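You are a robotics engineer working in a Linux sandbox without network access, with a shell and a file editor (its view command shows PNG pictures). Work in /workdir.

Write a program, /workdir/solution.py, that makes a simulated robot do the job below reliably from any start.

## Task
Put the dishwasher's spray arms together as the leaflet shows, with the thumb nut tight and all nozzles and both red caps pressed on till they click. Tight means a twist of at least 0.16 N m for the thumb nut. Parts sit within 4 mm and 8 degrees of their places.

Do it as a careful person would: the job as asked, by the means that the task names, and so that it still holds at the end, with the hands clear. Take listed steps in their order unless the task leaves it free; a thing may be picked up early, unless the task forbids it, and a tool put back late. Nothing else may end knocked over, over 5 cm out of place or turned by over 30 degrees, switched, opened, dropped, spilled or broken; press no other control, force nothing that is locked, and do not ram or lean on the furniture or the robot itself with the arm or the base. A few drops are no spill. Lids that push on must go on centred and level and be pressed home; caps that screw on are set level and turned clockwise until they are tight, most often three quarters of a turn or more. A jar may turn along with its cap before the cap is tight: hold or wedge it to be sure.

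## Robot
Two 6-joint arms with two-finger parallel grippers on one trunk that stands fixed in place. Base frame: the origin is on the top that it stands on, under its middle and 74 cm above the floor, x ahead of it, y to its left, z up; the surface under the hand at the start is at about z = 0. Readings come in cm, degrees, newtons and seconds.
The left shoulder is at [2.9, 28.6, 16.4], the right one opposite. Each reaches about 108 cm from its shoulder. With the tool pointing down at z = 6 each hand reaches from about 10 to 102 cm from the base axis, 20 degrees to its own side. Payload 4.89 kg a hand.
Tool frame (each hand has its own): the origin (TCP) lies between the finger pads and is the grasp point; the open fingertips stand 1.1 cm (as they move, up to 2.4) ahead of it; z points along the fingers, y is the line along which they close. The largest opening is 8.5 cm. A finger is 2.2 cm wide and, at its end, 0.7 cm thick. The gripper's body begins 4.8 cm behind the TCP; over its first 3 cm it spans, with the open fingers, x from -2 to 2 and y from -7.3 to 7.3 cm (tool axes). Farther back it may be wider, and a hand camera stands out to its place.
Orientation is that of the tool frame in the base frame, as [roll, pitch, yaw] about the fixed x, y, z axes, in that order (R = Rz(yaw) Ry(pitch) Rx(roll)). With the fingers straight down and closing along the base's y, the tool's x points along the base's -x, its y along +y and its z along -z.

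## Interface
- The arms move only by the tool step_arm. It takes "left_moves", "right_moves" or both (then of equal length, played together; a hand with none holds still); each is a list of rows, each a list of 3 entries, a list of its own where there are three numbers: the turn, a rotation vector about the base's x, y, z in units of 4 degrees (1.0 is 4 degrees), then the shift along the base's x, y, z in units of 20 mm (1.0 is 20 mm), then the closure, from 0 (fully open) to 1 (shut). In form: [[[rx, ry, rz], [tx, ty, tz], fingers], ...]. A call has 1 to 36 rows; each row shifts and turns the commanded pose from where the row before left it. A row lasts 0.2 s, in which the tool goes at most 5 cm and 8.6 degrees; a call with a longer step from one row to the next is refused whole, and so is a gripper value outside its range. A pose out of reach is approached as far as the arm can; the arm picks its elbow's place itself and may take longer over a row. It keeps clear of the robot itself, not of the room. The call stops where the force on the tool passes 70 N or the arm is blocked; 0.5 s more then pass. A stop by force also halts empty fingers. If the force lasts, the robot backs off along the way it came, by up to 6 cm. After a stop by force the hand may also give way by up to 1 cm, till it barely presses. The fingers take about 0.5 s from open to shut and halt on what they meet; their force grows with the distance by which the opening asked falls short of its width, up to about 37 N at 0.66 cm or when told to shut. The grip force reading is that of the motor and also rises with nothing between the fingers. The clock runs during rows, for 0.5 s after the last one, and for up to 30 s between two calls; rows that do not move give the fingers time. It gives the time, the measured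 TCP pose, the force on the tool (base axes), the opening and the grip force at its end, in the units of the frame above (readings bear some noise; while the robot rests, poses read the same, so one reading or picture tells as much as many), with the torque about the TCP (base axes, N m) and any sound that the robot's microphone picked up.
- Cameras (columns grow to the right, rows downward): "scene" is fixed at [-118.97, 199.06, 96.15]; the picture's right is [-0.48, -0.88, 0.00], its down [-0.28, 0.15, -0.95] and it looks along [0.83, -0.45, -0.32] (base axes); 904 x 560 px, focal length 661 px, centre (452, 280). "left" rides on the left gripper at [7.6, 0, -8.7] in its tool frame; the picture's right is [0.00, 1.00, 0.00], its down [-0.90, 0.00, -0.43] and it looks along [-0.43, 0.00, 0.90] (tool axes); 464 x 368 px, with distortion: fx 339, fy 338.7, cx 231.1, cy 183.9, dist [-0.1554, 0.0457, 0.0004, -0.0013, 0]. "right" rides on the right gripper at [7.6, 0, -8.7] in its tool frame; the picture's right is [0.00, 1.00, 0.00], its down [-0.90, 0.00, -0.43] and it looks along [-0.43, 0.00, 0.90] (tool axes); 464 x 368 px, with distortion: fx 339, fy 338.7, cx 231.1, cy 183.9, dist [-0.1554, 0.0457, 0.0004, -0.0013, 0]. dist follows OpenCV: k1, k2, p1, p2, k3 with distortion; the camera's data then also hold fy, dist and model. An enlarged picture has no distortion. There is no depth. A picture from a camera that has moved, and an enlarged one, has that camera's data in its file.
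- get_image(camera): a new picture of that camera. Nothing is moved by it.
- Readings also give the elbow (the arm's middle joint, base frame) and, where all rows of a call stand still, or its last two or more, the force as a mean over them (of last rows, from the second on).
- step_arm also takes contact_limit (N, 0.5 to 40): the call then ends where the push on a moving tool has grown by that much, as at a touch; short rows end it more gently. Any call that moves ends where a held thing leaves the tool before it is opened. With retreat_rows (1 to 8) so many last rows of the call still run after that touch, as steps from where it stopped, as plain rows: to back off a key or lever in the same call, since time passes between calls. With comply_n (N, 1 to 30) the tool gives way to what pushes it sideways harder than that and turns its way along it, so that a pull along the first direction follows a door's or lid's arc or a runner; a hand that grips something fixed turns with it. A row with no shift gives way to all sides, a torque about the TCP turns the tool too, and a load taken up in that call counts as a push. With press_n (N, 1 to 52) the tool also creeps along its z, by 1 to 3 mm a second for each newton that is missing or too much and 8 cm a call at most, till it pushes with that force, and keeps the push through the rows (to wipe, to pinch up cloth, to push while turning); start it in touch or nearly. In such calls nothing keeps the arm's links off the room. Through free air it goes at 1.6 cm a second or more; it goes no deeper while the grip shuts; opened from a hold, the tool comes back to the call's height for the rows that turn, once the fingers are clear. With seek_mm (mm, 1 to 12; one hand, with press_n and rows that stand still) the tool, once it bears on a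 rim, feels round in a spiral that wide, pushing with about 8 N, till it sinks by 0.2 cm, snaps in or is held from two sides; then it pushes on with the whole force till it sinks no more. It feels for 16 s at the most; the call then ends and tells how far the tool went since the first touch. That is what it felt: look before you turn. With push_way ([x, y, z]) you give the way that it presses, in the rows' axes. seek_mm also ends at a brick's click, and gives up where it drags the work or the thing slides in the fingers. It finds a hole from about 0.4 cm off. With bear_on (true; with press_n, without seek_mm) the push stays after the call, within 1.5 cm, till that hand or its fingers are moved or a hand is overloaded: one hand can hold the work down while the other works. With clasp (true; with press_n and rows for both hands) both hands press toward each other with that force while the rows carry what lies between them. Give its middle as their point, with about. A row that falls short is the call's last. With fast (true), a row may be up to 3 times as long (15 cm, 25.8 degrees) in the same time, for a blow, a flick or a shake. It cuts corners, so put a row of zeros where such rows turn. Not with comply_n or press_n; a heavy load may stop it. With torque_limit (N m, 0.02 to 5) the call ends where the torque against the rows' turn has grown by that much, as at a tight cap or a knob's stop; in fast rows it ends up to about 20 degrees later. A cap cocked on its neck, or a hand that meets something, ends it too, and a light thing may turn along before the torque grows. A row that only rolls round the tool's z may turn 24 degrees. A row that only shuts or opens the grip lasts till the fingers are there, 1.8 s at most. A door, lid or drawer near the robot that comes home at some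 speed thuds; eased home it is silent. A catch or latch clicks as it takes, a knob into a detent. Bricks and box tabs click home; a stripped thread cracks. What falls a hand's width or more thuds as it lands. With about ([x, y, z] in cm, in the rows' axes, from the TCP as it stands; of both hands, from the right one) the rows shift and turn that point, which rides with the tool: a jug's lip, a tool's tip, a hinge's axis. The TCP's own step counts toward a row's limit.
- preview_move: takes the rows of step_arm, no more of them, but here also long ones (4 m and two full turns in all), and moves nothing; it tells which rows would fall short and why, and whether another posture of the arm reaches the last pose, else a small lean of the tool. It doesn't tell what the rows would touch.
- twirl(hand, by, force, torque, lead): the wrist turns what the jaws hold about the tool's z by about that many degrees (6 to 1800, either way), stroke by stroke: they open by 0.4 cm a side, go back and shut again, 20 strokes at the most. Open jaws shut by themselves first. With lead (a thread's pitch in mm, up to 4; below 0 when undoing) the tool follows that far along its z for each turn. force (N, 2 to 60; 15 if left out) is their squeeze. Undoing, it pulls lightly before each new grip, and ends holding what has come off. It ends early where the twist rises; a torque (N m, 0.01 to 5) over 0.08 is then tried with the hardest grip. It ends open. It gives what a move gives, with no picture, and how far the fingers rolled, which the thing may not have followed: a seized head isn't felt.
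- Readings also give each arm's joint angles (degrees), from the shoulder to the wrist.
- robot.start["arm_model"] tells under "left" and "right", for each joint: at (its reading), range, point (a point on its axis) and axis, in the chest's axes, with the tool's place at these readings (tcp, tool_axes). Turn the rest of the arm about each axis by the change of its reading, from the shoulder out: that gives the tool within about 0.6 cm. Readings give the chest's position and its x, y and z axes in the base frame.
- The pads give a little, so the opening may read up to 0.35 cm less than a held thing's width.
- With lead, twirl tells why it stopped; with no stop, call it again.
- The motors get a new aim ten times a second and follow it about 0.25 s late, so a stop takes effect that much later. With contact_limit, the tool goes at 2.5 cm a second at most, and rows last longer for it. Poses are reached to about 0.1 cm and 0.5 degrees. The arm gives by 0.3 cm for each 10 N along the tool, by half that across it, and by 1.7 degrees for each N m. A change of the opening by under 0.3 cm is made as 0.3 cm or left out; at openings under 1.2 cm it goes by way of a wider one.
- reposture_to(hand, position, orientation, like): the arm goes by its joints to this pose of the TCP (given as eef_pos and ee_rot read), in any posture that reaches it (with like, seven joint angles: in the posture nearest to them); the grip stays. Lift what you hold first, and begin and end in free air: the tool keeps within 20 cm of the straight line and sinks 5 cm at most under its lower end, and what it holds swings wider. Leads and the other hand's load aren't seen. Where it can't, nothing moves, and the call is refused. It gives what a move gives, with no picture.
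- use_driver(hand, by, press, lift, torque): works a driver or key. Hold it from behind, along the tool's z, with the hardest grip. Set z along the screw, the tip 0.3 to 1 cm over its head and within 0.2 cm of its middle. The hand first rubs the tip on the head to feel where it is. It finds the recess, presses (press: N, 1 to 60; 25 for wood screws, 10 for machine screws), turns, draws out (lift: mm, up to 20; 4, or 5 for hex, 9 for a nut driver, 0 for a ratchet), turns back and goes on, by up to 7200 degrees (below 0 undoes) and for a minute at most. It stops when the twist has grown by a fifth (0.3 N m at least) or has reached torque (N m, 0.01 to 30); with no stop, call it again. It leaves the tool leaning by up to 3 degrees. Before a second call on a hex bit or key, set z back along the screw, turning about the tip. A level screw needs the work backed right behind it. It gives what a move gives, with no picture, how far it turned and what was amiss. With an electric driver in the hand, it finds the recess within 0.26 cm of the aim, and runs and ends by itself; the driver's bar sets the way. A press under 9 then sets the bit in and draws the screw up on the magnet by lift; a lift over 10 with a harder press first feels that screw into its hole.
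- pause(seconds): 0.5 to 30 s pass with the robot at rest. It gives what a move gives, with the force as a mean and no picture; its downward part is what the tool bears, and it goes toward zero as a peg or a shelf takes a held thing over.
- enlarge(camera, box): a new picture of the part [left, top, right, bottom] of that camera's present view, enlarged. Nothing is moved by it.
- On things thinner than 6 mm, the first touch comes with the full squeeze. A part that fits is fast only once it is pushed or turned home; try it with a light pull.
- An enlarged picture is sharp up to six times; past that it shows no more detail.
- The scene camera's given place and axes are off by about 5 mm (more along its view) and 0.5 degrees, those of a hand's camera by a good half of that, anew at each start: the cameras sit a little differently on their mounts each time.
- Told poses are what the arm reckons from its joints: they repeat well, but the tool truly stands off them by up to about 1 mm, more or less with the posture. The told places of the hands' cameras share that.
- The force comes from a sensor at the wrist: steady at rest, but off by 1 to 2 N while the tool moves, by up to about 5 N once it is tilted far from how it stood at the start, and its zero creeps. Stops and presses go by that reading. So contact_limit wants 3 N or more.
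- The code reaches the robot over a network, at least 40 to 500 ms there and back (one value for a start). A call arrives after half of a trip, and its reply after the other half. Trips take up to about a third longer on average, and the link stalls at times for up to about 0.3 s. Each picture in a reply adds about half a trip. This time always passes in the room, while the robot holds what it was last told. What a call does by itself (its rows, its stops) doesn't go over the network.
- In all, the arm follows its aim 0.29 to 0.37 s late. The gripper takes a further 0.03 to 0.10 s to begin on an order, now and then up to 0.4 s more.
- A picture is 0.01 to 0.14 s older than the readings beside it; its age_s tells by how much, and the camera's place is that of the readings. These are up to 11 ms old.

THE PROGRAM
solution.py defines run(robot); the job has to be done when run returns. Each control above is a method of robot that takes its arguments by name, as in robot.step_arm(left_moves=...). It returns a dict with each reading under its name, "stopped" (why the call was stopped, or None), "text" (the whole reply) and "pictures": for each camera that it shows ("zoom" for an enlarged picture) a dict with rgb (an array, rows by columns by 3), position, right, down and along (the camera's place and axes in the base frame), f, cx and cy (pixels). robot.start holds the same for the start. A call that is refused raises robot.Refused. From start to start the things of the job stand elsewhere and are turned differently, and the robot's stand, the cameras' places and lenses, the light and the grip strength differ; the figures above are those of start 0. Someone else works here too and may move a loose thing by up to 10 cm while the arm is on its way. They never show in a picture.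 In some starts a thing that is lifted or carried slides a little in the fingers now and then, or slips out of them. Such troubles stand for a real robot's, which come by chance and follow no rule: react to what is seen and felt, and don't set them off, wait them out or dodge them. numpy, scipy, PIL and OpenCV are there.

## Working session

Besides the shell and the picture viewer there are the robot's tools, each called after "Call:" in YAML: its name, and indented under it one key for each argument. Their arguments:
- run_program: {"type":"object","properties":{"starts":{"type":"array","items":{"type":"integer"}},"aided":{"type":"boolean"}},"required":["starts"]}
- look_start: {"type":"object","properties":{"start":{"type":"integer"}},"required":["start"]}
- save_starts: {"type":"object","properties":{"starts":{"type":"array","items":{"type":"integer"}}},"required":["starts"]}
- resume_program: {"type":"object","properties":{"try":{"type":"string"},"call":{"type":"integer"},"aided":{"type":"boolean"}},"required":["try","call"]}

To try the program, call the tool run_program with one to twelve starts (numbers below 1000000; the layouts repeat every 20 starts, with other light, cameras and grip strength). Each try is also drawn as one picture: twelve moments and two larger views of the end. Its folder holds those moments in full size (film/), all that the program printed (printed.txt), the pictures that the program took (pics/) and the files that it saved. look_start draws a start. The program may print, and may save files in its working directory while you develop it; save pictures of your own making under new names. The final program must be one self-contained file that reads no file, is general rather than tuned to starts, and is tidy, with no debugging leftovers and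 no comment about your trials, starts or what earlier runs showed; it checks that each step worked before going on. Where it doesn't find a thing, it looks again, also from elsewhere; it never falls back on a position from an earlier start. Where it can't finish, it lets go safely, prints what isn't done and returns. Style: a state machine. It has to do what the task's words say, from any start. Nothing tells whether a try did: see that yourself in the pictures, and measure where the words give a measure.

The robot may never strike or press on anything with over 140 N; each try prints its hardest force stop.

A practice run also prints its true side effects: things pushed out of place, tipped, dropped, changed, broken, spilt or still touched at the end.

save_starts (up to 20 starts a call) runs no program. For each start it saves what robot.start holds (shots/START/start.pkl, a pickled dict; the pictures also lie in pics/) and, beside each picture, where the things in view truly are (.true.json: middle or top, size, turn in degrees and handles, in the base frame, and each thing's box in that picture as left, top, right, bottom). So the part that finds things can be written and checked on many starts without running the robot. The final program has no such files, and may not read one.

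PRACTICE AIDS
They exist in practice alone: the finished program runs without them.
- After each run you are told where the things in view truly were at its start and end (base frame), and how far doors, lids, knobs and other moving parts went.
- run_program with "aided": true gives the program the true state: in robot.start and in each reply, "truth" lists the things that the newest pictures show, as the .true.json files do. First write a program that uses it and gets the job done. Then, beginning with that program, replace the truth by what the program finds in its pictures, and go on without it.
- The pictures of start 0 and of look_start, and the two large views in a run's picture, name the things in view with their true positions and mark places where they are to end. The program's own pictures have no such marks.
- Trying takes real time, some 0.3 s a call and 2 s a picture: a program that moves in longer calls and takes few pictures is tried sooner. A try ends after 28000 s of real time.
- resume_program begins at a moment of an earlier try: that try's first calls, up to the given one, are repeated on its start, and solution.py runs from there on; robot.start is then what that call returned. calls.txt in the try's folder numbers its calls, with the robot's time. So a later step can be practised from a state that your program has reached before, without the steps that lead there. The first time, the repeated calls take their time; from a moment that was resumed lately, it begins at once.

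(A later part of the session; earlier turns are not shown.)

```bash
cd /workdir && wc -l src/*.py dev/*.py && cat src/4_job.py
```

```text
   358 src/1_shapes.py
   325 src/2_vision.py
   182 src/3_motion.py
   672 src/4_job.py
    78 dev/dims.py
    18 dev/dims2.py
    37 dev/drop.py
    15 dev/drops.py
     7 dev/ed.py
   145 dev/hook.py
    48 dev/lib0.py
    66 dev/lib1.py
    45 dev/meas.py
    13 dev/mont.py
     6 dev/offl.py
    22 dev/pick1.py
    25 dev/press.py
    18 dev/refit.py
     7 dev/show.py
    10 dev/t1.py
    16 dev/t2.py
     8 dev/t3.py
    10 dev/t4.py
    13 dev/torque.py
     6 dev/tr.py
    48 dev/vt.py
  2198 total


# ------------------------------------------------------------------------------------ job

TRAY_FLOOR = 0.4
LOOKOUTS = [(36, 37), (36, -37), (35, -2), (20, 18), (20, -18), (52, 38), (52, -44), (30, -58), (28, 54)]
PALM = 4.95             # the TCP may go this far below the spindle's tip
LUGS_WIDTH, LUGS_GRIP_Z = 5.15, 5.97
NUT_TORQUE, NUT_PITCH = 0.22, 1.25
MOST_PUSH = 50.0
ARM_GIVE, SIDE_GIVE = 0.03, 0.015       # cm for each N, along the tool and across it
MOST_PROUD, MOST_ASKEW = 0.35, 4.5
TIPPED = 40.0           # a part with more tilt than this has to be turned over
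TIPPING_LEAN = -30.0    # it is taken at this lean, and put down at up to 90 degrees more
MOST_SETBACKS = 10


class State(Enum):
    SURVEY = auto()
    FIND_FOOT = auto()
    PLAN = auto()
    FIND_PART = auto()
    PICK = auto()
    LET_GO = auto()
    TURN_OVER = auto()
    THREAD_ON = auto()
    TIGHTEN = auto()
    TURN_ARMS = auto()
    HOLD_ARM = auto()
    PRESS_ON = auto()
    PUSH_HOME = auto()
    STRAIGHTEN = auto()
    CHECK = auto()
    FINISH = auto()
    DONE = auto()


class FootLost(Exception):
    """The foot is not where it was last seen."""


@dataclass(eq=False)
class Step:
    """A part's place in the frame of the foot, whose x runs along the wash arm."""
    kind: Kind
    seat: Pose
    entry: float          # the height at which it meets the spindle or its stub
    arm: Kind = None      # the arm that it is or sits on
    yaw: float = 0.0      # the tool's, as it brought the part
    placed: bool = False  # the part has left the fingers there
    fast: bool = False    # it has clicked or is tight
    done: bool = False
    doubtful: bool = False
    setbacks: int = 0

    @property
    def pressed(self):
        return self.kind in (CAP, NOZZLE)


def leaflet():
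    """The steps in the leaflet's order."""
    seats = {kind: Pose(UP * kind.seat_z, turn("z", 90 * (kind is RINSE))) for kind in (SCREEN, RING, WASH, RINSE, NUT)}
    steps = [Step(kind, seat, FOOT.height, kind if kind.long else None) for kind, seat in seats.items()]
    for kind, arm in ((CAP, WASH), (NOZZLE, RINSE)):
        places = [seats[arm] @ half @ stub for half in HALVES for stub in arm.stubs]
        steps += [Step(kind, place, place.p[2] + arm.stub.height, arm) for place in places]
    return steps


def grasp_pose(point, width, yaw, lean=0.0):
    """The tool's pose with the pads round the upright through the point, and down to it."""
    R = tool_turn(yaw, lean)
    slant = np.radians(abs(lean))
    pad = point + UP * (1.1 * np.sin(slant) + 0.5 * np.cos(slant))
    return Pose(pad - R[:, 2] * (fingertip(width) - 0.5), R)


def ways_to_take(part):
    """The yaws, leans and shifts along the pads at which a part may be gripped, the best first."""
    yaws, leans = (0, 30, -30, 60, -60, 90, -90), (0, 12, 22)
    if part.kind.long:
        return [(wrap(part.pose.yaw, 180) + flip - part.pose.yaw, lean, 0) for flip in (0, 180) for lean in (0, 12)]
    if part.pose.tilt > 180 - TIPPED:
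        yaws, leans = yaws + (130, -130), (TIPPING_LEAN,)
    elif part.pose.tilt > TIPPED:
        yaws, leans = (bearing(-part.pose.R[:, 2]),), (TIPPING_LEAN, TIPPING_LEAN + 15)
    return [(yaw, lean, shift) for shift in (0, 0.55, -0.55) for yaw in yaws for lean in leans]


def taking(part, yaw, lean, shift):
    """The tool's pose for one of the ways to take a part."""
    kind, axis = part.kind, part.pose.R[:, 2]
    if part.pose.tilt > TIPPED:
        depth = abs(axis[2]) * kind.height / 2 + np.hypot(*axis[:2]) * kind.radius
        return grasp_pose(part.middle + (0.2 - depth) * UP + shift * heading(yaw), kind.width, yaw, lean)
    yaw += part.pose.yaw * kind.long
    point = part.pose.apply(kind.grip_z * UP)
    tilting = from_rotvec(part.pose.tilt * unit(np.cross(UP, axis)))
    return grasp_pose(point + shift * heading(yaw), kind.width, yaw, lean).turned(tilting, point)


def toward_camera(pose):
    """The level directions of a tool's x, on whose side the camera sits, and of its y."""
    across = unit(pose.R[:, 1] * [1, 1, 0])
    return np.cross(UP, across), across


class Job:
    """The state machine: each state is the method of its name, and returns the next state."""

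    def __init__(self, robot):
        self.rig = Rig(robot)
        self.steps = leaflet()
        self.loose = []         # the parts that are known to lie about
        self.flats = []         # the places on the trays where parts lay at first
        self.foot = None        # the pose of the foot, with what is on it
        self.step = self.steps[0]
        self.part = None        # where the step's part was last seen
        self.hand = self.rig.hands[0]
        self.holder = None      # the hand that holds an arm's other half

    def run(self):
        state = State.SURVEY
        while state is not State.DONE:
            try:
                state = getattr(self, state.name.lower())()
            except Dropped:
                state = self.setback("it slipped out of the fingers", State.LET_GO)
            except FootLost:
                state = self.setback("the foot has moved", State.FIND_FOOT)
            except (Hindered, self.rig.robot.Refused) as trouble:
                state = self.setback(trouble, State.PLAN)

    def setback(self, what, state):
        print(f"{self.step.kind.name}: {what}")
        self.step.setbacks += 1
        return state if self.step.setbacks <= MOST_SETBACKS else State.FINISH

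    # ---- what is known

    @property
    def seat(self):
        return self.foot @ self.step.seat

    def assembly(self, arms=(None, WASH, RINSE)):
        """The foot with the parts on it, or only those that go with some arms, as one body."""
        parts = [(FOOT, Pose())] * (None in arms)
        parts += [(step.kind, step.seat) for step in self.steps if step.done and step.arm in arms]
        return Body(joined(parts), self.foot)

    def surroundings(self, but=None):
        return [body for body in self.loose if body is not but] + [self.assembly()]

    # ---- looking

    def see_foot(self, hand, point, radius, others=(), swing=4):
        """Fit the assembly round a point of it. Its arms have some play, so only one of them is fitted."""
        arm = self.step.arm if self.step.pressed else WASH
        body = self.assembly((None, arm))
        others = [*others, self.assembly({WASH, RINSE} - {arm}), *hand.load]
        if self.holder and self.holder is not hand:
            others.append(fingers(self.holder.tool, self.holder.gap))
        view = self.rig.zoom(hand, point, radius)
        body = slide(body, [view], 1.0, others)
        if body.kind.long and swing:
            body = slide(swivel(body, [view], np.arange(-swing, swing + 0.1, 0.8), others), [view], 0.3, others)
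        body = refine(body, [view], (1, 1, 0, 0, 0, 3 * body.kind.long), others, pivot=point)
        if body.match < body.kind.match:
            raise FootLost
        self.foot = body.pose
        return view

    def see_stub(self, hand):
        """Fit the arm round the step's stub, and then that stub alone."""
        view = self.see_foot(hand, self.seat.p, 3.2, swing=0)
        stub = locate(Body(self.step.arm.stub, self.seat), [view], 0.25, hand.load)
        if stub.match > stub.kind.match:
            self.foot = self.foot.shifted(stub.pose.p - self.seat.p)

    def see_held(self, hand):
        """Fit the part in the fingers, which may have slid down or swung."""
        kind, before = hand.held.kind, hand.load[0]
        view = self.rig.zoom(hand, before.middle, 6.0 if kind.radius > 2 else 2.2)
        fits = []
        for sunk in (0, 0.25, 0.5, 0.8):
            part = Body(kind, before.pose.shifted(-sunk * UP))
            part = slide(part, [view], (0.4, 0.2), axes=np.array(toward_camera(hand.tool)))
            fits.append(refine(part, [view], (0.3, 0.15, 0.15, 0.5, 2, 3 * kind.long), axes=hand.tool.R))
        part = max(fits, key=lambda part: part.match - 0.15 * abs(part.middle[2] - before.middle[2]))
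        swing = before.pose.R @ part.pose.R.T
        if part.match > kind.match:
            slight = not kind.long and np.linalg.norm(to_rotvec(swing)) < 2.5
            hand.held = Body(kind, hand.tool.inverse() @ (part.pose.turned(swing, part.middle) if slight else part.pose))

    def see_placed(self, hand, yaw):
        """Fit the part on its spindle or stub, where it may stand proud, turned or askew."""
        step, kind = self.step, self.step.kind
        look = grasp_pose(np.r_[self.seat.p[:2], step.entry + 2.2], kind.width, yaw)
        ahead, across = toward_camera(look)
        self.rig.go(hand, hand.aim.at_height(max(look.p[2], hand.aim.p[2])), look.shifted(2.5 * ahead))
        part = Body(kind, self.seat)
        view = self.see_foot(hand, part.middle, 4 if step.pressed else 9, [part], swing=0 if step.pressed else 4)
        others, fits = [self.assembly()], []
        for tilt in (0, -12, 12) if step.pressed else (0,):
            part = Body(kind, self.seat.turned(from_rotvec(tilt * across), self.seat.p + 0.5 * UP).shifted(0.8 * UP))
            part = slide(part, [view], (1.2, 0.05), others, np.array([UP, across]))
            if kind.long:
                part = swivel(part, [view], np.arange(-15, 16), others)
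            doubt = (0.03, 0.03, 1, 5, 5, 0) if step.pressed else (0.02, 0.02, 1, 0, 0, 3 * kind.long)
            fits.append(refine(part, [view], doubt, others))
        return max(fits, key=lambda part: part.match - 0.005 * part.pose.tilt)

    def overlook(self, hand, place):
        """A picture from straight above a place."""
        self.park(self.rig.other(hand))
        self.rig.play({hand: self.rig.route(hand, hand.viewpoint([*place[:2], 0], 44, lean=CAMERA_LEAN))}, 4.0)
        return self.rig.picture(hand)

    def confirm(self, hand, body):
        """The body as two close pictures from different sides show it, or None."""
        views = []
        for yaw in (40, -40):
            self.rig.play({hand: self.rig.route(hand, hand.viewpoint(body.middle, 36, yaw, 8))}, 4.0)
            views.append(self.rig.zoom(hand, body.middle, min(body.kind.radius, 10) + 3.5))
        if body.kind.fixed_z:
            body = locate(locate(body, views[:1], 1.5), views, 0.5)
        else:
            body = recognise(body, views, [self.assembly()])
        return body if body.match > body.kind.match else None

    def strays(self, view, kind):
        """What may be parts of a kind in a picture, other than the things whose places are known."""
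        known = [body.middle for body in self.loose] + [self.foot.apply(z * UP) for z in (1, 3)]
        known += [(self.foot @ step.seat).apply(UP) for step in self.steps if step.done and step.kind is kind]
        floors = [TRAY_FLOOR] if kind.hue else [TRAY_FLOOR, 2.0, 4.0]
        found = distinct(body for floor in floors for body in guesses(view, kind, floor))
        return [body for body in found if (kind.hue or body.match > 0.6 * kind.match)
                and all(span(view.project(body.middle), view.project(point)) > 1.2 * view.scale(point) for point in known)]

    # ---- moving

    def park(self, hand):
        """Take a hand out of the other's way."""
        if hand is self.holder:
            self.holder = None
            self.rig.release(hand, hand.gap)
        if hand.aim.p[1] * hand.side < 36 or hand.aim.p[2] < 20:
            lean = hand.angles(hand.aim)[1] if hand.held else 0
            self.rig.travel(hand, Pose([35, 42 * hand.side, 24], tool_turn(0, lean)))

    def placing(self, hand, place, yaw):
        """The tool's pose that puts the held part at a place; a round part is turned to suit the yaw."""
        tool = place @ hand.held.pose.inverse()
        off = wrap(yaw - hand.angles(tool)[0])
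        return tool.turned(turn("z", 180 * (abs(off) > 90) if hand.held.kind.long else off), place.p)

    def choose(self, hand, poses, gap, bodies):
        """The number of a pose that the hand reaches and has room at; after setbacks, of a later one."""
        skip, found = self.step.setbacks // 2, []
        for number, pose in enumerate(poses):
            if has_room(pose, gap, bodies) and self.rig.reaches(hand, *self.rig.route(hand, pose)):
                found.append(number)
                if len(found) > skip:
                    return number
        return found[skip % len(found)] if found else None

    def line_up(self, yaws):
        """Bring the held part just above its spindle or stub; returns the tool's pose with it seated."""
        rig, hand, step = self.rig, self.hand, self.step
        kind, rise = step.kind, UP * (step.entry - step.seat.p[2])

        def seated(yaw):
            if kind is WASH:
                self.foot = Pose(self.foot.p)
            return self.placing(hand, self.seat, yaw)

        number = self.choose(hand, [seated(yaw).shifted(rise) for yaw in yaws], kind.width, [])
        if number is None:
            raise Hindered("its place is out of reach")
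        tool = seated(yaws[number])
        step.yaw = hand.angles(tool)[0]
        ahead, across = toward_camera(tool)
        aside = -kind.peek[0] * ahead + kind.peek[1] * across * np.sign(across[1] * hand.side + 0.5)
        rig.travel(hand, tool.shifted(rise + 2.5 * UP + aside))
        if step.pressed:
            self.see_stub(hand)
        else:
            self.see_foot(hand, self.foot.apply(4 * UP), 10 if kind in (RINSE, NUT) else 7.5)
        self.see_held(hand)
        tool = seated(yaws[number])
        rig.go(hand, tool.shifted(rise + 2.5 * UP), tool.shifted(rise + 1.0 * UP), stride=1.5)
        return tool

    def lean_on(self, floor):
        """Push down till it clicks, giving way sideways, while the holder bears down on the other half as much."""
        rig, hand, holder = self.rig, self.hand, self.holder
        lever = span(self.seat.p, self.foot.p) / self.step.arm.hold_at
        rig.clicked, zero, held_at = False, hand.force, holder.aim
        rig.feel(hand, floor, 3)
        try:
            for count in range(45):
                *aside, push = hand.force - zero
                if rig.clicked or push > MOST_PUSH or hand.tool.p[2] < floor.p[2]:
                    break
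                centring = count < 8 and push > 5 and np.hypot(*aside) > 1.0
                down = 0.0 if centring else 0.1 if push < 8 else 0.16
                shift = np.r_[np.clip(SIDE_GIVE * np.array(aside), -0.06, 0.06), -down]
                counter = held_at.shifted(-UP * ARM_GIVE * lever * max(push + 20 * down, 0))
< truncated lines 338-395 >
...is None:
            return State.FIND_FOOT
        kind = pending[0].kind
        if self.step.done or not self.step.placed:
            parts = [body for body in self.loose if body.kind is kind]
            if parts and not self.hand.held:
                self.part = max(parts, key=lambda body: (self.rig.nearer(body.middle) is self.hand, body.middle[0]))
                self.hand = self.rig.nearer(self.part.middle)
            self.step = min((step for step in pending if step.kind is kind),
                            key=lambda step: (round(self.turn_needed(step)), span(step.seat.p, (0, 0))))
            if not (parts or self.hand.held):
                return State.FIND_PART
            if self.part.pose.tilt > TIPPED:
                return State.TURN_OVER if self.hand.held else State.PICK
        if self.step.pressed and self.turn_needed(self.step):
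            return State.TURN_ARMS
        if self.step.pressed and self.holder is not self.rig.other(self.hand):
            return State.HOLD_ARM
        if self.step.placed:
            return State.CHECK
        if not self.hand.held:
            return State.PICK
        return State.PRESS_ON if self.step.pressed else State.THREAD_ON

    def turn_needed(self, step):
        """How far the arms have to turn clockwise till a step's stub is on the working hand's side."""
        angle = (bearing(self.foot.R @ step.seat.p) - 90 * self.hand.side) % 360
        return angle if step.pressed and 12 < angle < 348 else 0.0

    def find_part(self):
        """Look for a part that is not where it was, first near there."""
        kind = self.step.kind
        near = self.part.middle if self.part else LOOKOUTS[0]
        for hand in self.rig.hands:
            if hand is self.holder:
                self.park(hand)
        for place in [near] + sorted(LOOKOUTS, key=lambda place: span(place, near)):
            hand = self.rig.nearer(place)
            view = self.overlook(hand, place)
            for body in self.strays(view, kind)[:3]:
                body = self.confirm(hand, body)
                if body:
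                    self.loose.append(body)
                    return State.PLAN
        return self.setback("it is nowhere to be seen", State.FINISH)

    def pick(self):
        """Look at the part from close by, and take it."""
        rig, hand, part = self.rig, self.hand, self.part
        kind, opening = part.kind, part.kind.width + 1.5
        if self.holder is not rig.other(hand):
            self.park(rig.other(hand))
        ways = ways_to_take(part)

        def grasp(way):
            return taking(part, *way)

        number = self.choose(hand, [grasp(way) for way in ways], opening, self.surroundings(but=part))
        if number is None:
            self.park(rig.other(hand))
            number = self.choose(hand, [grasp(way) for way in ways], opening, self.surroundings(but=part))
        if number is None:
            raise Hindered("it lies out of reach")
        way = ways[number]
        self.loose.remove(part)
        rig.set_fingers(hand, opening)
        rig.travel(hand, grasp(way).shifted(4.0 * UP))
        for _ in range(3):
            before = part
            view = rig.zoom(hand, part.middle, min(kind.radius, 5) + 2.5)
            part = locate(part, [view], 2.5 if kind.long else 1.2, [self.assembly()], z=0.05)
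            if part.match < kind.match:
                return self.setback("it is not where it was", State.FIND_PART)
            if span(part.middle, before.middle) < 0.5:
                break
            rig.go(hand, grasp(way).shifted(4.0 * UP))
        self.part = part
        rig.go(hand, grasp(way).shifted(3.2 * UP))
        if rig.feel(hand, grasp(way), 8) > 0.3:
            return self.setback("the fingers met something", State.FIND_PART)
        rig.grip(hand)
        if abs(hand.gap - kind.width) > 0.25:
            rig.release(hand, max(hand.gap, kind.width))
            return self.setback("the fingers did not close on it", State.FIND_PART)
        held = hand.tool.inverse() @ part.pose
        hand.held, hand.taken_at = Body(kind, held.shifted([0, -held.p[1], 0])), hand.tool
        rig.go(hand, hand.aim.at_height(TRAVEL_Z), stride=2.0)
        return State.PLAN

    def let_go(self):
        """Open the fingers, which may have shut on something else once the part had left them."""
        hand, step = self.hand, self.step
        self.rig.release(hand, step.kind.width)
        self.part = Body(step.kind, Pose(hand.tool.p).at_height(TRAY_FLOOR))
        step.placed = span(hand.tool.p, self.seat.p) < 2.5
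        return State.PLAN if step.placed else State.FIND_PART

    def turn_over(self):
        """Turn the held part toward upright by up to a quarter turn, and put it down on a tray."""
        rig, hand, kind = self.rig, self.hand, self.step.kind
        self.park(rig.other(hand))
        lean = hand.angles(hand.aim)[1] + min(self.part.pose.tilt, 90)
        ways = [(flat, yaw * hand.side) for flat in self.flats if rig.nearer(flat) is hand for yaw in (180, 140, -140)]
        poses = [grasp_pose(flat, kind.width, yaw, lean) for flat, yaw in ways]
        number = self.choose(hand, poses, kind.width + 1.1, self.surroundings())
        if number is None:
            raise Hindered("there is no room to turn it over")
        rig.travel(hand, poses[number].shifted(2 * UP))
        rig.feel(hand, poses[number].shifted(0.05 * UP), 3)
        self.part = Body(kind, Pose(ways[number][0]))
        rig.release(hand, kind.width)
        return self.setback("it had to be turned over", State.FIND_PART)

    def thread_on(self):
        """Put the held part down over the spindle."""
        rig, hand, kind = self.rig, self.hand, self.step.kind
        self.park(rig.other(hand))
        tool = self.line_up([-80 * hand.side, 80 * hand.side] if kind is RINSE else [0, -45 * hand.side])
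        goal = tool.at_height(max(tool.p[2] - 0.1, FOOT.height - PALM + 0.25))
        rig.feel(hand, goal, 8)
        if hand.tool.p[2] - tool.p[2] > kind.leeway:
            rig.seek(hand)
            tool = hand.tool.at_height(tool.p[2])
            rig.feel(hand, tool.at_height(goal.p[2]), 8)
        if hand.tool.p[2] - tool.p[2] > kind.leeway:
            return self.setback("it did not go down the spindle", State.PLAN)
        rig.go(hand, hand.aim.at_height(hand.tool.p[2] + 0.05))
        self.step.placed = True
        rig.release(hand, kind.width)
        return State.CHECK

    def tighten(self):
        """Screw the nut down, or back a little if it has gone tight too early."""
        rig, hand, step = self.rig, self.hand, self.step
        grasp = grasp_pose(np.r_[self.foot.p[:2], self.part.pose.p[2] + NUT.grip_z], NUT.width, 0)
        rig.set_fingers(hand, NUT.width + 1.5)
        rig.go(hand, grasp.at_height(hand.aim.p[2]), grasp.shifted(2 * UP))
        if rig.feel(hand, grasp, 8) > 0.3:
            return self.setback("the fingers met something", State.CHECK)
        way = -1 if step.fast else 1
        reply = rig.call("twirl", hand=hand.name, by=-400 if step.fast else 1800, force=20, torque=NUT_TORQUE,
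                         lead=way * NUT_PITCH)
        hand.aim = hand.tool
        rig.release(hand, NUT.width + 0.4)
        step.fast = way > 0 and "rose to the torque" in reply["text"]
        step.setbacks += 1
        return State.CHECK if step.setbacks <= MOST_SETBACKS else State.FINISH

    def turn_arms(self):
        """Take the wash arm by its lugs and turn both arms clockwise, the way that keeps the nut tight."""
        rig, hand = self.rig, self.rig.other(self.hand)
        self.park(self.hand)
        if hand is self.holder:
            self.holder = None
            rig.release(hand, hand.gap)

        def grasp(flip, by=0.0):
            return grasp_pose(self.foot.apply(LUGS_GRIP_Z * UP), LUGS_WIDTH, self.foot.yaw + flip - by)

        def arc(flip, by):
            return [grasp(flip, by * share) for share in (0.5, 1)]

        for most, flip in itertools.product((190, 95), (90, -90)):
            by = min(self.turn_needed(self.step), most)
            unwinds = hand.angles(grasp(flip))[0] > hand.angles(grasp(flip, by + 8))[0] + by
            if unwinds and rig.reaches(hand, *rig.route(hand, grasp(flip)), *arc(flip, by + 8)):
                break
        else:
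            raise Hindered("the arms cannot be turned")
        rig.set_fingers(hand, LUGS_WIDTH + 1.5)
        rig.travel(hand, grasp(flip).shifted(4.5 * UP))
        self.see_foot(hand, self.foot.apply(6 * UP), 10)
        rig.go(hand, grasp(flip).shifted(3.5 * UP))
        if rig.feel(hand, grasp(flip), 8) > 0.3:
            return self.setback("the fingers met something", State.PLAN)
        rig.grip(hand)
        if abs(hand.gap - LUGS_WIDTH) < 0.3:
            before = hand.tool.yaw
            rig.play({hand: arc(flip, by)}, 1.0, torque_limit=1.0)
            self.foot = self.foot.turned(turn("z", hand.tool.yaw - before), self.foot.p)
        else:
            self.step.setbacks += 1
        rig.release(hand, hand.gap + 0.3)
        rig.go(hand, hand.aim.shifted(4.5 * UP))
        self.see_foot(hand, self.foot.apply(6 * UP), 10)
        return State.PLAN

    def hold_arm(self):
        """Grip the half of the arm that lies across from the stub."""
        rig, hand, arm = self.rig, self.rig.other(self.hand), self.step.arm
        self.park(self.hand)

        def grasp(flip):
            outward = -unit(self.foot.R @ self.step.seat.p * [1, 1, 0])
            point = self.foot.p + arm.hold_at * outward + (arm.seat_z + arm.hold_z) * UP
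            return grasp_pose(point, arm.hold_width, bearing(outward) + flip)

        number = self.choose(hand, [grasp(180)], arm.hold_width + 1.6, self.loose)
        if number is None:
            raise Hindered("the arm cannot be held")
        rig.set_fingers(hand, arm.hold_width + 1.6)
        rig.travel(hand, grasp(180).shifted(4.5 * UP))
        self.see_foot(hand, grasp(180).p - 2 * UP, 9)
        rig.go(hand, grasp(180).shifted(3.8 * UP))
        if rig.feel(hand, grasp(180), 6) > 0.3:
            return self.setback("the fingers met something", State.PLAN)
        rig.grip(hand)
        if abs(hand.gap - arm.hold_width) > 0.3:
            rig.release(hand, max(hand.gap, arm.hold_width))
            return self.setback("the fingers did not close on the arm", State.PLAN)
        self.holder = hand
        return State.PLAN

    def press_yaws(self):
        """Yaws at a stub that keep the camera, or the body of a leaning hand, away from the holder."""
        outward = bearing(self.foot.R @ self.step.seat.p) + 180
        leaning = self.hand.held and self.hand.angles(self.hand.aim)[1] > 8
        return [outward + self.hand.side * off for off in ((135, 90, 180, 45) if leaning else (0, 45, 90))]

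    def press_on(self):
        """Press the held part onto its stub."""
        rig, hand, step = self.rig, self.hand, self.step
        tool = self.line_up(self.press_yaws())
        self.lean_on(tool.shifted(-0.5 * UP))
        if not rig.clicked and hand.tool.p[2] - tool.p[2] > step.entry - step.seat.p[2] - 0.1:
            return self.setback("it did not go onto its stub", State.PLAN)
        step.placed = True
        rig.release(hand, step.kind.width)
        self.let_arm_settle()
        return State.CHECK

    def push_home(self):
        """Push a part that stands on its stub home with shut fingers."""
        rig, hand, step = self.rig, self.hand, self.step
        home = grasp_pose(self.seat.apply(step.kind.height * UP), 0.0, hand.angles(hand.aim)[0])
        rig.grip(hand)
        rig.go(hand, home.at_height(hand.aim.p[2]), home.shifted(1.8 * UP))
        self.lean_on(home.shifted(-min(0.6 + 0.2 * step.setbacks, 1.4) * UP))
        rig.go(hand, hand.aim.shifted(UP))
        rig.grip(hand, step.kind.width + 1.5)
        self.let_arm_settle()
        return self.setback("it needed another push", State.CHECK)

    def straighten(self):
        """Grip a part that sits askew on its stub and turn it upright."""
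        rig, hand, part = self.rig, self.hand, self.part
        grasp = grasp_pose(part.pose.apply(0.4 * UP), part.kind.width, hand.angles(hand.aim)[0])
        ahead, across = toward_camera(grasp)
        askew = np.degrees(np.arcsin(part.pose.R[:, 2] @ ahead))
        rig.set_fingers(hand, part.kind.width + 1.5)
        rig.go(hand, grasp.at_height(hand.aim.p[2]), grasp.shifted(2 * UP))
        if rig.feel(hand, grasp, 6) < 0.3:
            rig.grip(hand)
            rig.play({hand: [hand.aim.turned(from_rotvec(askew * np.cross(ahead, UP)), part.pose.apply(0.5 * UP))]}, 0.5)
            rig.release(hand, part.kind.width)
        return self.setback("it sat askew", State.CHECK)

    def check(self):
        """Look how the part sits, if need be also from another side."""
        hand, step, kind = self.hand, self.step, self.step.kind
        step.fast |= step.pressed and self.rig.clicked
        self.rig.clicked = False
        self.part = self.see_placed(hand, step.yaw)
        if self.part.match < kind.match:
            self.part = self.see_placed(hand, step.yaw - 25 * np.sign(wrap(step.yaw + 35 * hand.side)))
        part = self.part
        if part.match < kind.match and not step.fast:
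            step.placed = False
            return self.setback("it is not in its place", State.FIND_PART)
        if kind is WASH:
            self.foot = Pose(self.foot.p, level(part.pose).R)
        down, upright = part.pose.p[2] - step.seat.p[2] < MOST_PROUD, part.pose.tilt < MOST_ASKEW
        step.done = down and upright and (step.fast or not (step.pressed or kind is NUT))
        if step.done:
            print(f"{kind.name}: done")
            return State.PLAN
        if step.pressed and step.setbacks >= MOST_SETBACKS - 1:
            step.done = step.doubtful = True
            return State.PLAN
        if kind is NUT:
            return State.TIGHTEN
        if step.pressed:
            return State.PUSH_HOME if upright else State.STRAIGHTEN
        step.placed = False
        self.loose.append(part)
        return self.setback("it has not gone right down", State.PLAN)

    def finish(self):
        """Put down what is still held, take the hands clear and tell how it stands."""
        rig = self.rig
        for hand in sorted(rig.hands, key=lambda hand: hand is self.holder):
            try:
                if hand.held:
                    rig.travel(hand, hand.taken_at.shifted(3 * UP))
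                    rig.feel(hand, hand.taken_at, 5)
                    rig.release(hand, hand.gap)
                self.park(hand)
            except (Dropped, Hindered, rig.robot.Refused):
                hand.held = None
        missing = [step.kind.name for step in self.steps if step.doubtful or not step.done]
        print("Not done: " + ", ".join(missing) if missing else "The spray arms are together.")
        return State.DONE


def run(robot):
    Job(robot).run()
```

```bash
cd /workdir && sed -n 335,398p src/4_job.py; cat src/3_motion.py
```

```text
        own = {hand: [body for body in seen if rig.nearer(body.middle) is hand] for hand in rig.hands}
        middles = {hand: np.mean([body.middle for body in own[hand]], axis=0) for hand in rig.hands if len(own[hand]) > 2}
        for distance, yaw in ((30, 70), (25, 0), (30, -70)) if middles else ():
            rig.play({hand: [hand.viewpoint(middle, distance, yaw)] for hand, middle in middles.items()}, 4.0)
            for hand in middles:
                views[hand].append(rig.picture(hand))
        for hand in middles:
            hand.mount, own[hand] = calibrate(views[hand], own[hand])
        self.loose = [body for hand in rig.hands for body in own[hand] if body.match > body.kind.match]
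        self.flats = [body.pose.p for body in sorted(self.loose, key=lambda body: -body.kind.width)]
        return State.FIND_FOOT

    def find_foot(self):
        """Look for the foot, with what is on it by now."""
        kind = self.assembly().kind
        near = (35, -2) if self.foot is None else self.foot.p[:2] + (3, 0)
        for place in [near] + sorted(LOOKOUTS, key=lambda place: span(place, near)):
            hand = self.hand if self.hand.held else self.rig.nearer(place)
            view = self.overlook(hand, place)
            found = [body for body in sight(view, kind, 0.0) if not any(overlap(body, other) for other in self.loose)]
            for body in found[:2]:
                body = self.confirm(hand, body)
                if body:
                    self.foot = body.pose
                    return State.PLAN
        return self.setback("the foot is nowhere to be seen", State.FINISH)

    def plan(self):
        """Choose the part, the hand and the place that come next, and what has to be done first."""
        pending = [step for step in self.steps if not step.done]
        if not pending:
            return State.FINISH
        if self.foot is None:
            return State.FIND_FOOT
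        kind = pending[0].kind
        if self.step.done or not self.step.placed:
            parts = [body for body in self.loose if body.kind is kind]
            if parts and not self.hand.held:
                self.part = max(parts, key=lambda body: (self.rig.nearer(body.middle) is self.hand, body.middle[0]))
                self.hand = self.rig.nearer(self.part.middle)
            self.step = min((step for step in pending if step.kind is kind),
                            key=lambda step: (round(self.turn_needed(step)), span(step.seat.p, (0, 0))))
            if not (parts or self.hand.held):
                return State.FIND_PART
            if self.part.pose.tilt > TIPPED:
                return State.TURN_OVER if self.hand.held else State.PICK
        if self.step.pressed and self.turn_needed(self.step):
            return State.TURN_ARMS
        if self.step.pressed and self.holder is not self.rig.other(self.hand):
            return State.HOLD_ARM
        if self.step.placed:
            return State.CHECK
        if not self.hand.held:
            return State.PICK
        return State.PRESS_ON if self.step.pressed else State.THREAD_ON

    def turn_needed(self, step):
        """How far the arms have to turn clockwise till a step's stub is on the working hand's side."""
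        angle = (bearing(self.foot.R @ step.seat.p) - 90 * self.hand.side) % 360
        return angle if step.pressed and 12 < angle < 348 else 0.0

    def find_part(self):
        """Look for a part that is not where it was, first near there."""
        kind = self.step.kind


# --------------------------------------------------------------------------------- motion

DOWN = np.diag([-1.0, 1.0, -1.0])
CAMERA_LEAN = 25.5      # at this lean of the tool its camera looks straight down
TRAVEL_Z = 14.0         # a tool at this height clears the assembly, also with a part in it
MOST_ROWS = 36


class Dropped(Exception):
    """The part has left the fingers."""


class Hindered(Exception):
    """A move did not get where it should."""


def tool_turn(yaw=0.0, lean=0.0, roll=0.0):
    """The tool's turn: fingers down, then leaning so that its camera's side rises, then yawed."""
    return turn("ZYX", [yaw, lean, roll]) @ DOWN


class Hand:
    """An arm's readings, the pose that it was last told, and what it holds."""

    def __init__(self, name, start):
        self.name, self.side = name, 1 if name == "left" else -1
        self.read(start)
        self.aim = self.tool
        self.closure = 0.0
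        self.held = None        # a Body in the tool's frame
        self.taken_at = None    # the tool's pose as it gripped that
        self.mount = np.zeros(6)
        self.camera = Camera(start["pictures"][name])
        self.eye = self.tool.inverse() @ self.camera.told
        self.base = np.add(start["arm_model"][name]["point"][0], start["chest position"])

    def read(self, reply):
        self.tool = Pose(reply[f"{self.name}_eef_pos"], turn("xyz", reply[f"{self.name}_ee_rot"]))
        self.force = np.array(reply[f"{self.name}_wrist_force"], float)
        self.gap = reply[f"{self.name}_finger_gap"]
        self.joints = reply[f"{self.name}_joint angles"]

    @property
    def load(self):
        """The held part where it is now, as a list of none or one."""
        return [Body(self.held.kind, self.tool @ self.held.pose)] if self.held else []

    def angles(self, pose, near=None):
        """Yaw, lean and roll, with the yaw unwound to the middle of the wrist's range or near a yaw."""
        near = -35.0 * self.side if near is None else near
        yaw, lean, roll = Rotation.from_matrix(pose.R @ DOWN).as_euler("ZYX", degrees=True)
        return np.array([near + wrap(yaw - near), lean, roll])

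    def rows(self, path, stride, swing=8.0):
        """The rows that lead from the aim through the poses of the path."""
        place, angles = self.aim.p, self.angles(self.aim, self.side * (self.joints[6] - self.joints[0]))
        rows = []
        for pose in path:
            shift, change = pose.p - place, self.angles(pose) - angles
            count = int(np.ceil(max(np.linalg.norm(shift) / stride, np.linalg.norm(change) / swing) - 1e-3))
            for k in range(count):
                before, after = (tool_turn(*(angles + change * n / count)) for n in (k, k + 1))
                rows.append([(to_rotvec(after @ before.T) / 4).tolist(), (shift / count / 2).tolist(), self.closure])
            place, angles = pose.p, angles + change
        return rows

    def viewpoint(self, point, distance, yaw=0.0, lean=0.0):
        """The tool's pose at which its camera looks at the point."""
        R = tool_turn(yaw, lean)
        return Pose(point - R @ self.eye.apply(distance * UP), R)


class Rig:
    """The robot: moves that are checked, and pictures that are ready for fitting."""

    def __init__(self, robot):
        self.robot = robot
        self.hands = [Hand(name, robot.start) for name in ("left", "right")]
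        self.clicked = False

    def other(self, hand):
        return self.hands[hand is self.hands[0]]

    def nearer(self, point):
        return min(self.hands, key=lambda hand: span(hand.base, point))

    def call(self, control, **arguments):
        reply = getattr(self.robot, control)(**arguments)
        for hand in self.hands:
            hand.read(reply)
        self.clicked |= bool(re.search(r"heard:.*(snap|click)", reply["text"]))
        return reply

    @staticmethod
    def together(rows, count):
        """The hands' rows as step_arm takes them, filled up to count with rows that stand still."""
        return {f"{hand.name}_moves": own + [[[0, 0, 0], [0, 0, 0], hand.closure]] * (count - len(own))
                for hand, own in rows.items()}

    def play(self, paths, stride, rest=1, **limits):
        """Take each hand through its poses, and tell whether they got through."""
        rows = {hand: hand.rows(path, stride) for hand, path in paths.items()}
        count = max(max(map(len, rows.values())) + rest, 1)
        moves, stopped, short = self.together(rows, count), None, False
        for first in range(0, count, MOST_ROWS):
            reply = self.call("step_arm", **{key: own[first:first + MOST_ROWS] for key, own in moves.items()}, **limits)
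            stopped, short = reply["stopped"], "out of reach" in reply["text"]
            if stopped or short:
                break
        for hand, path in paths.items():
            hand.aim = hand.tool if stopped or short else path[-1]
        for hand in self.hands:
            if hand.held and (hand.gap < hand.held.kind.width - 0.4 or "left the tool" in (stopped or "")):
                raise Dropped
        return not (stopped or short)

    def go_together(self, paths, stride=4.0):
        """Move through free air. The readings at the end also show where the aims truly are."""
        if not self.play(paths, stride):
            raise Hindered("a move fell short")
        for hand in paths:
            miss, twist = hand.tool.p - hand.aim.p, to_rotvec(hand.tool.R @ hand.aim.R.T)
            share = 1.0 if np.linalg.norm(miss) > 0.3 or np.linalg.norm(twist) > 2 else 0.3
            hand.aim = Pose(hand.aim.p + share * miss, from_rotvec(share * twist) @ hand.aim.R)

    def go(self, hand, *path, stride=3.0):
        self.go_together({hand: path}, stride)

    @staticmethod
    def route(hand, goal):
        """The way to a pose at a height where nothing stands."""
        z = max(TRAVEL_Z, hand.aim.p[2], goal.p[2])
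        return [hand.aim.at_height(z), goal.at_height(z), goal]

    def travel(self, hand, goal):
        self.go(hand, *self.route(hand, goal), stride=3.0 if hand.held else 4.0)

    def feel(self, hand, goal, force):
        """Move slowly till the goal or a touch; returns how far above the goal the tool has stopped."""
        self.play({hand: [goal]}, 0.4, rest=0, contact_limit=force)
        return hand.tool.p[2] - goal.p[2]

    def seek(self, hand):
        """Let the held part feel round for its pin, then take the push off it."""
        self.call("step_arm", **self.together({hand: []}, 2), press_n=8, seek_mm=3, push_way=[0, 0, -1])
        hand.aim = hand.tool
        self.go(hand, hand.aim.shifted(0.3 * UP))

    def reaches(self, hand, *path):
        rows = {hand: hand.rows(path, 15.0, 30.0)}
        reply = self.robot.preview_move(**self.together(rows, max(len(rows[hand]), 1)))
        return "fall short" not in reply["text"]

    def set_fingers(self, hand, gap):
        """Set the opening that the hand's next rows ask for."""
        hand.closure = float(np.clip(1 - gap / 8.5, 0, 1))

    def grip(self, hand, gap=0.0):
        self.set_fingers(hand, gap)
        self.play({hand: [hand.aim]}, 1.0)

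    def release(self, hand, width):
        hand.held = None
        self.grip(hand, width + 1.1)

    def view(self, hand, data):
        return View(data, hand.mount, [fingers(hand.tool, hand.gap)])

    def picture(self, hand):
        return self.view(hand, self.robot.get_image(camera=hand.name)["pictures"][hand.name])

    def zoom(self, hand, point, radius):
        """An enlarged picture that shows about this radius round the point."""
        camera = hand.camera
        camera.told = hand.tool @ hand.eye
        camera.remount(hand.mount)
        half = camera.size / 2 * np.clip(radius * camera.scale(point) / (camera.size[1] / 2), 1 / 6, 1)
        middle = np.clip(camera.project(point), half, camera.size - half)
        box = [int(round(edge)) for edge in np.r_[middle - half, middle + half]]
        return self.view(hand, self.robot.enlarge(camera=hand.name, box=box)["pictures"]["zoom"])
```

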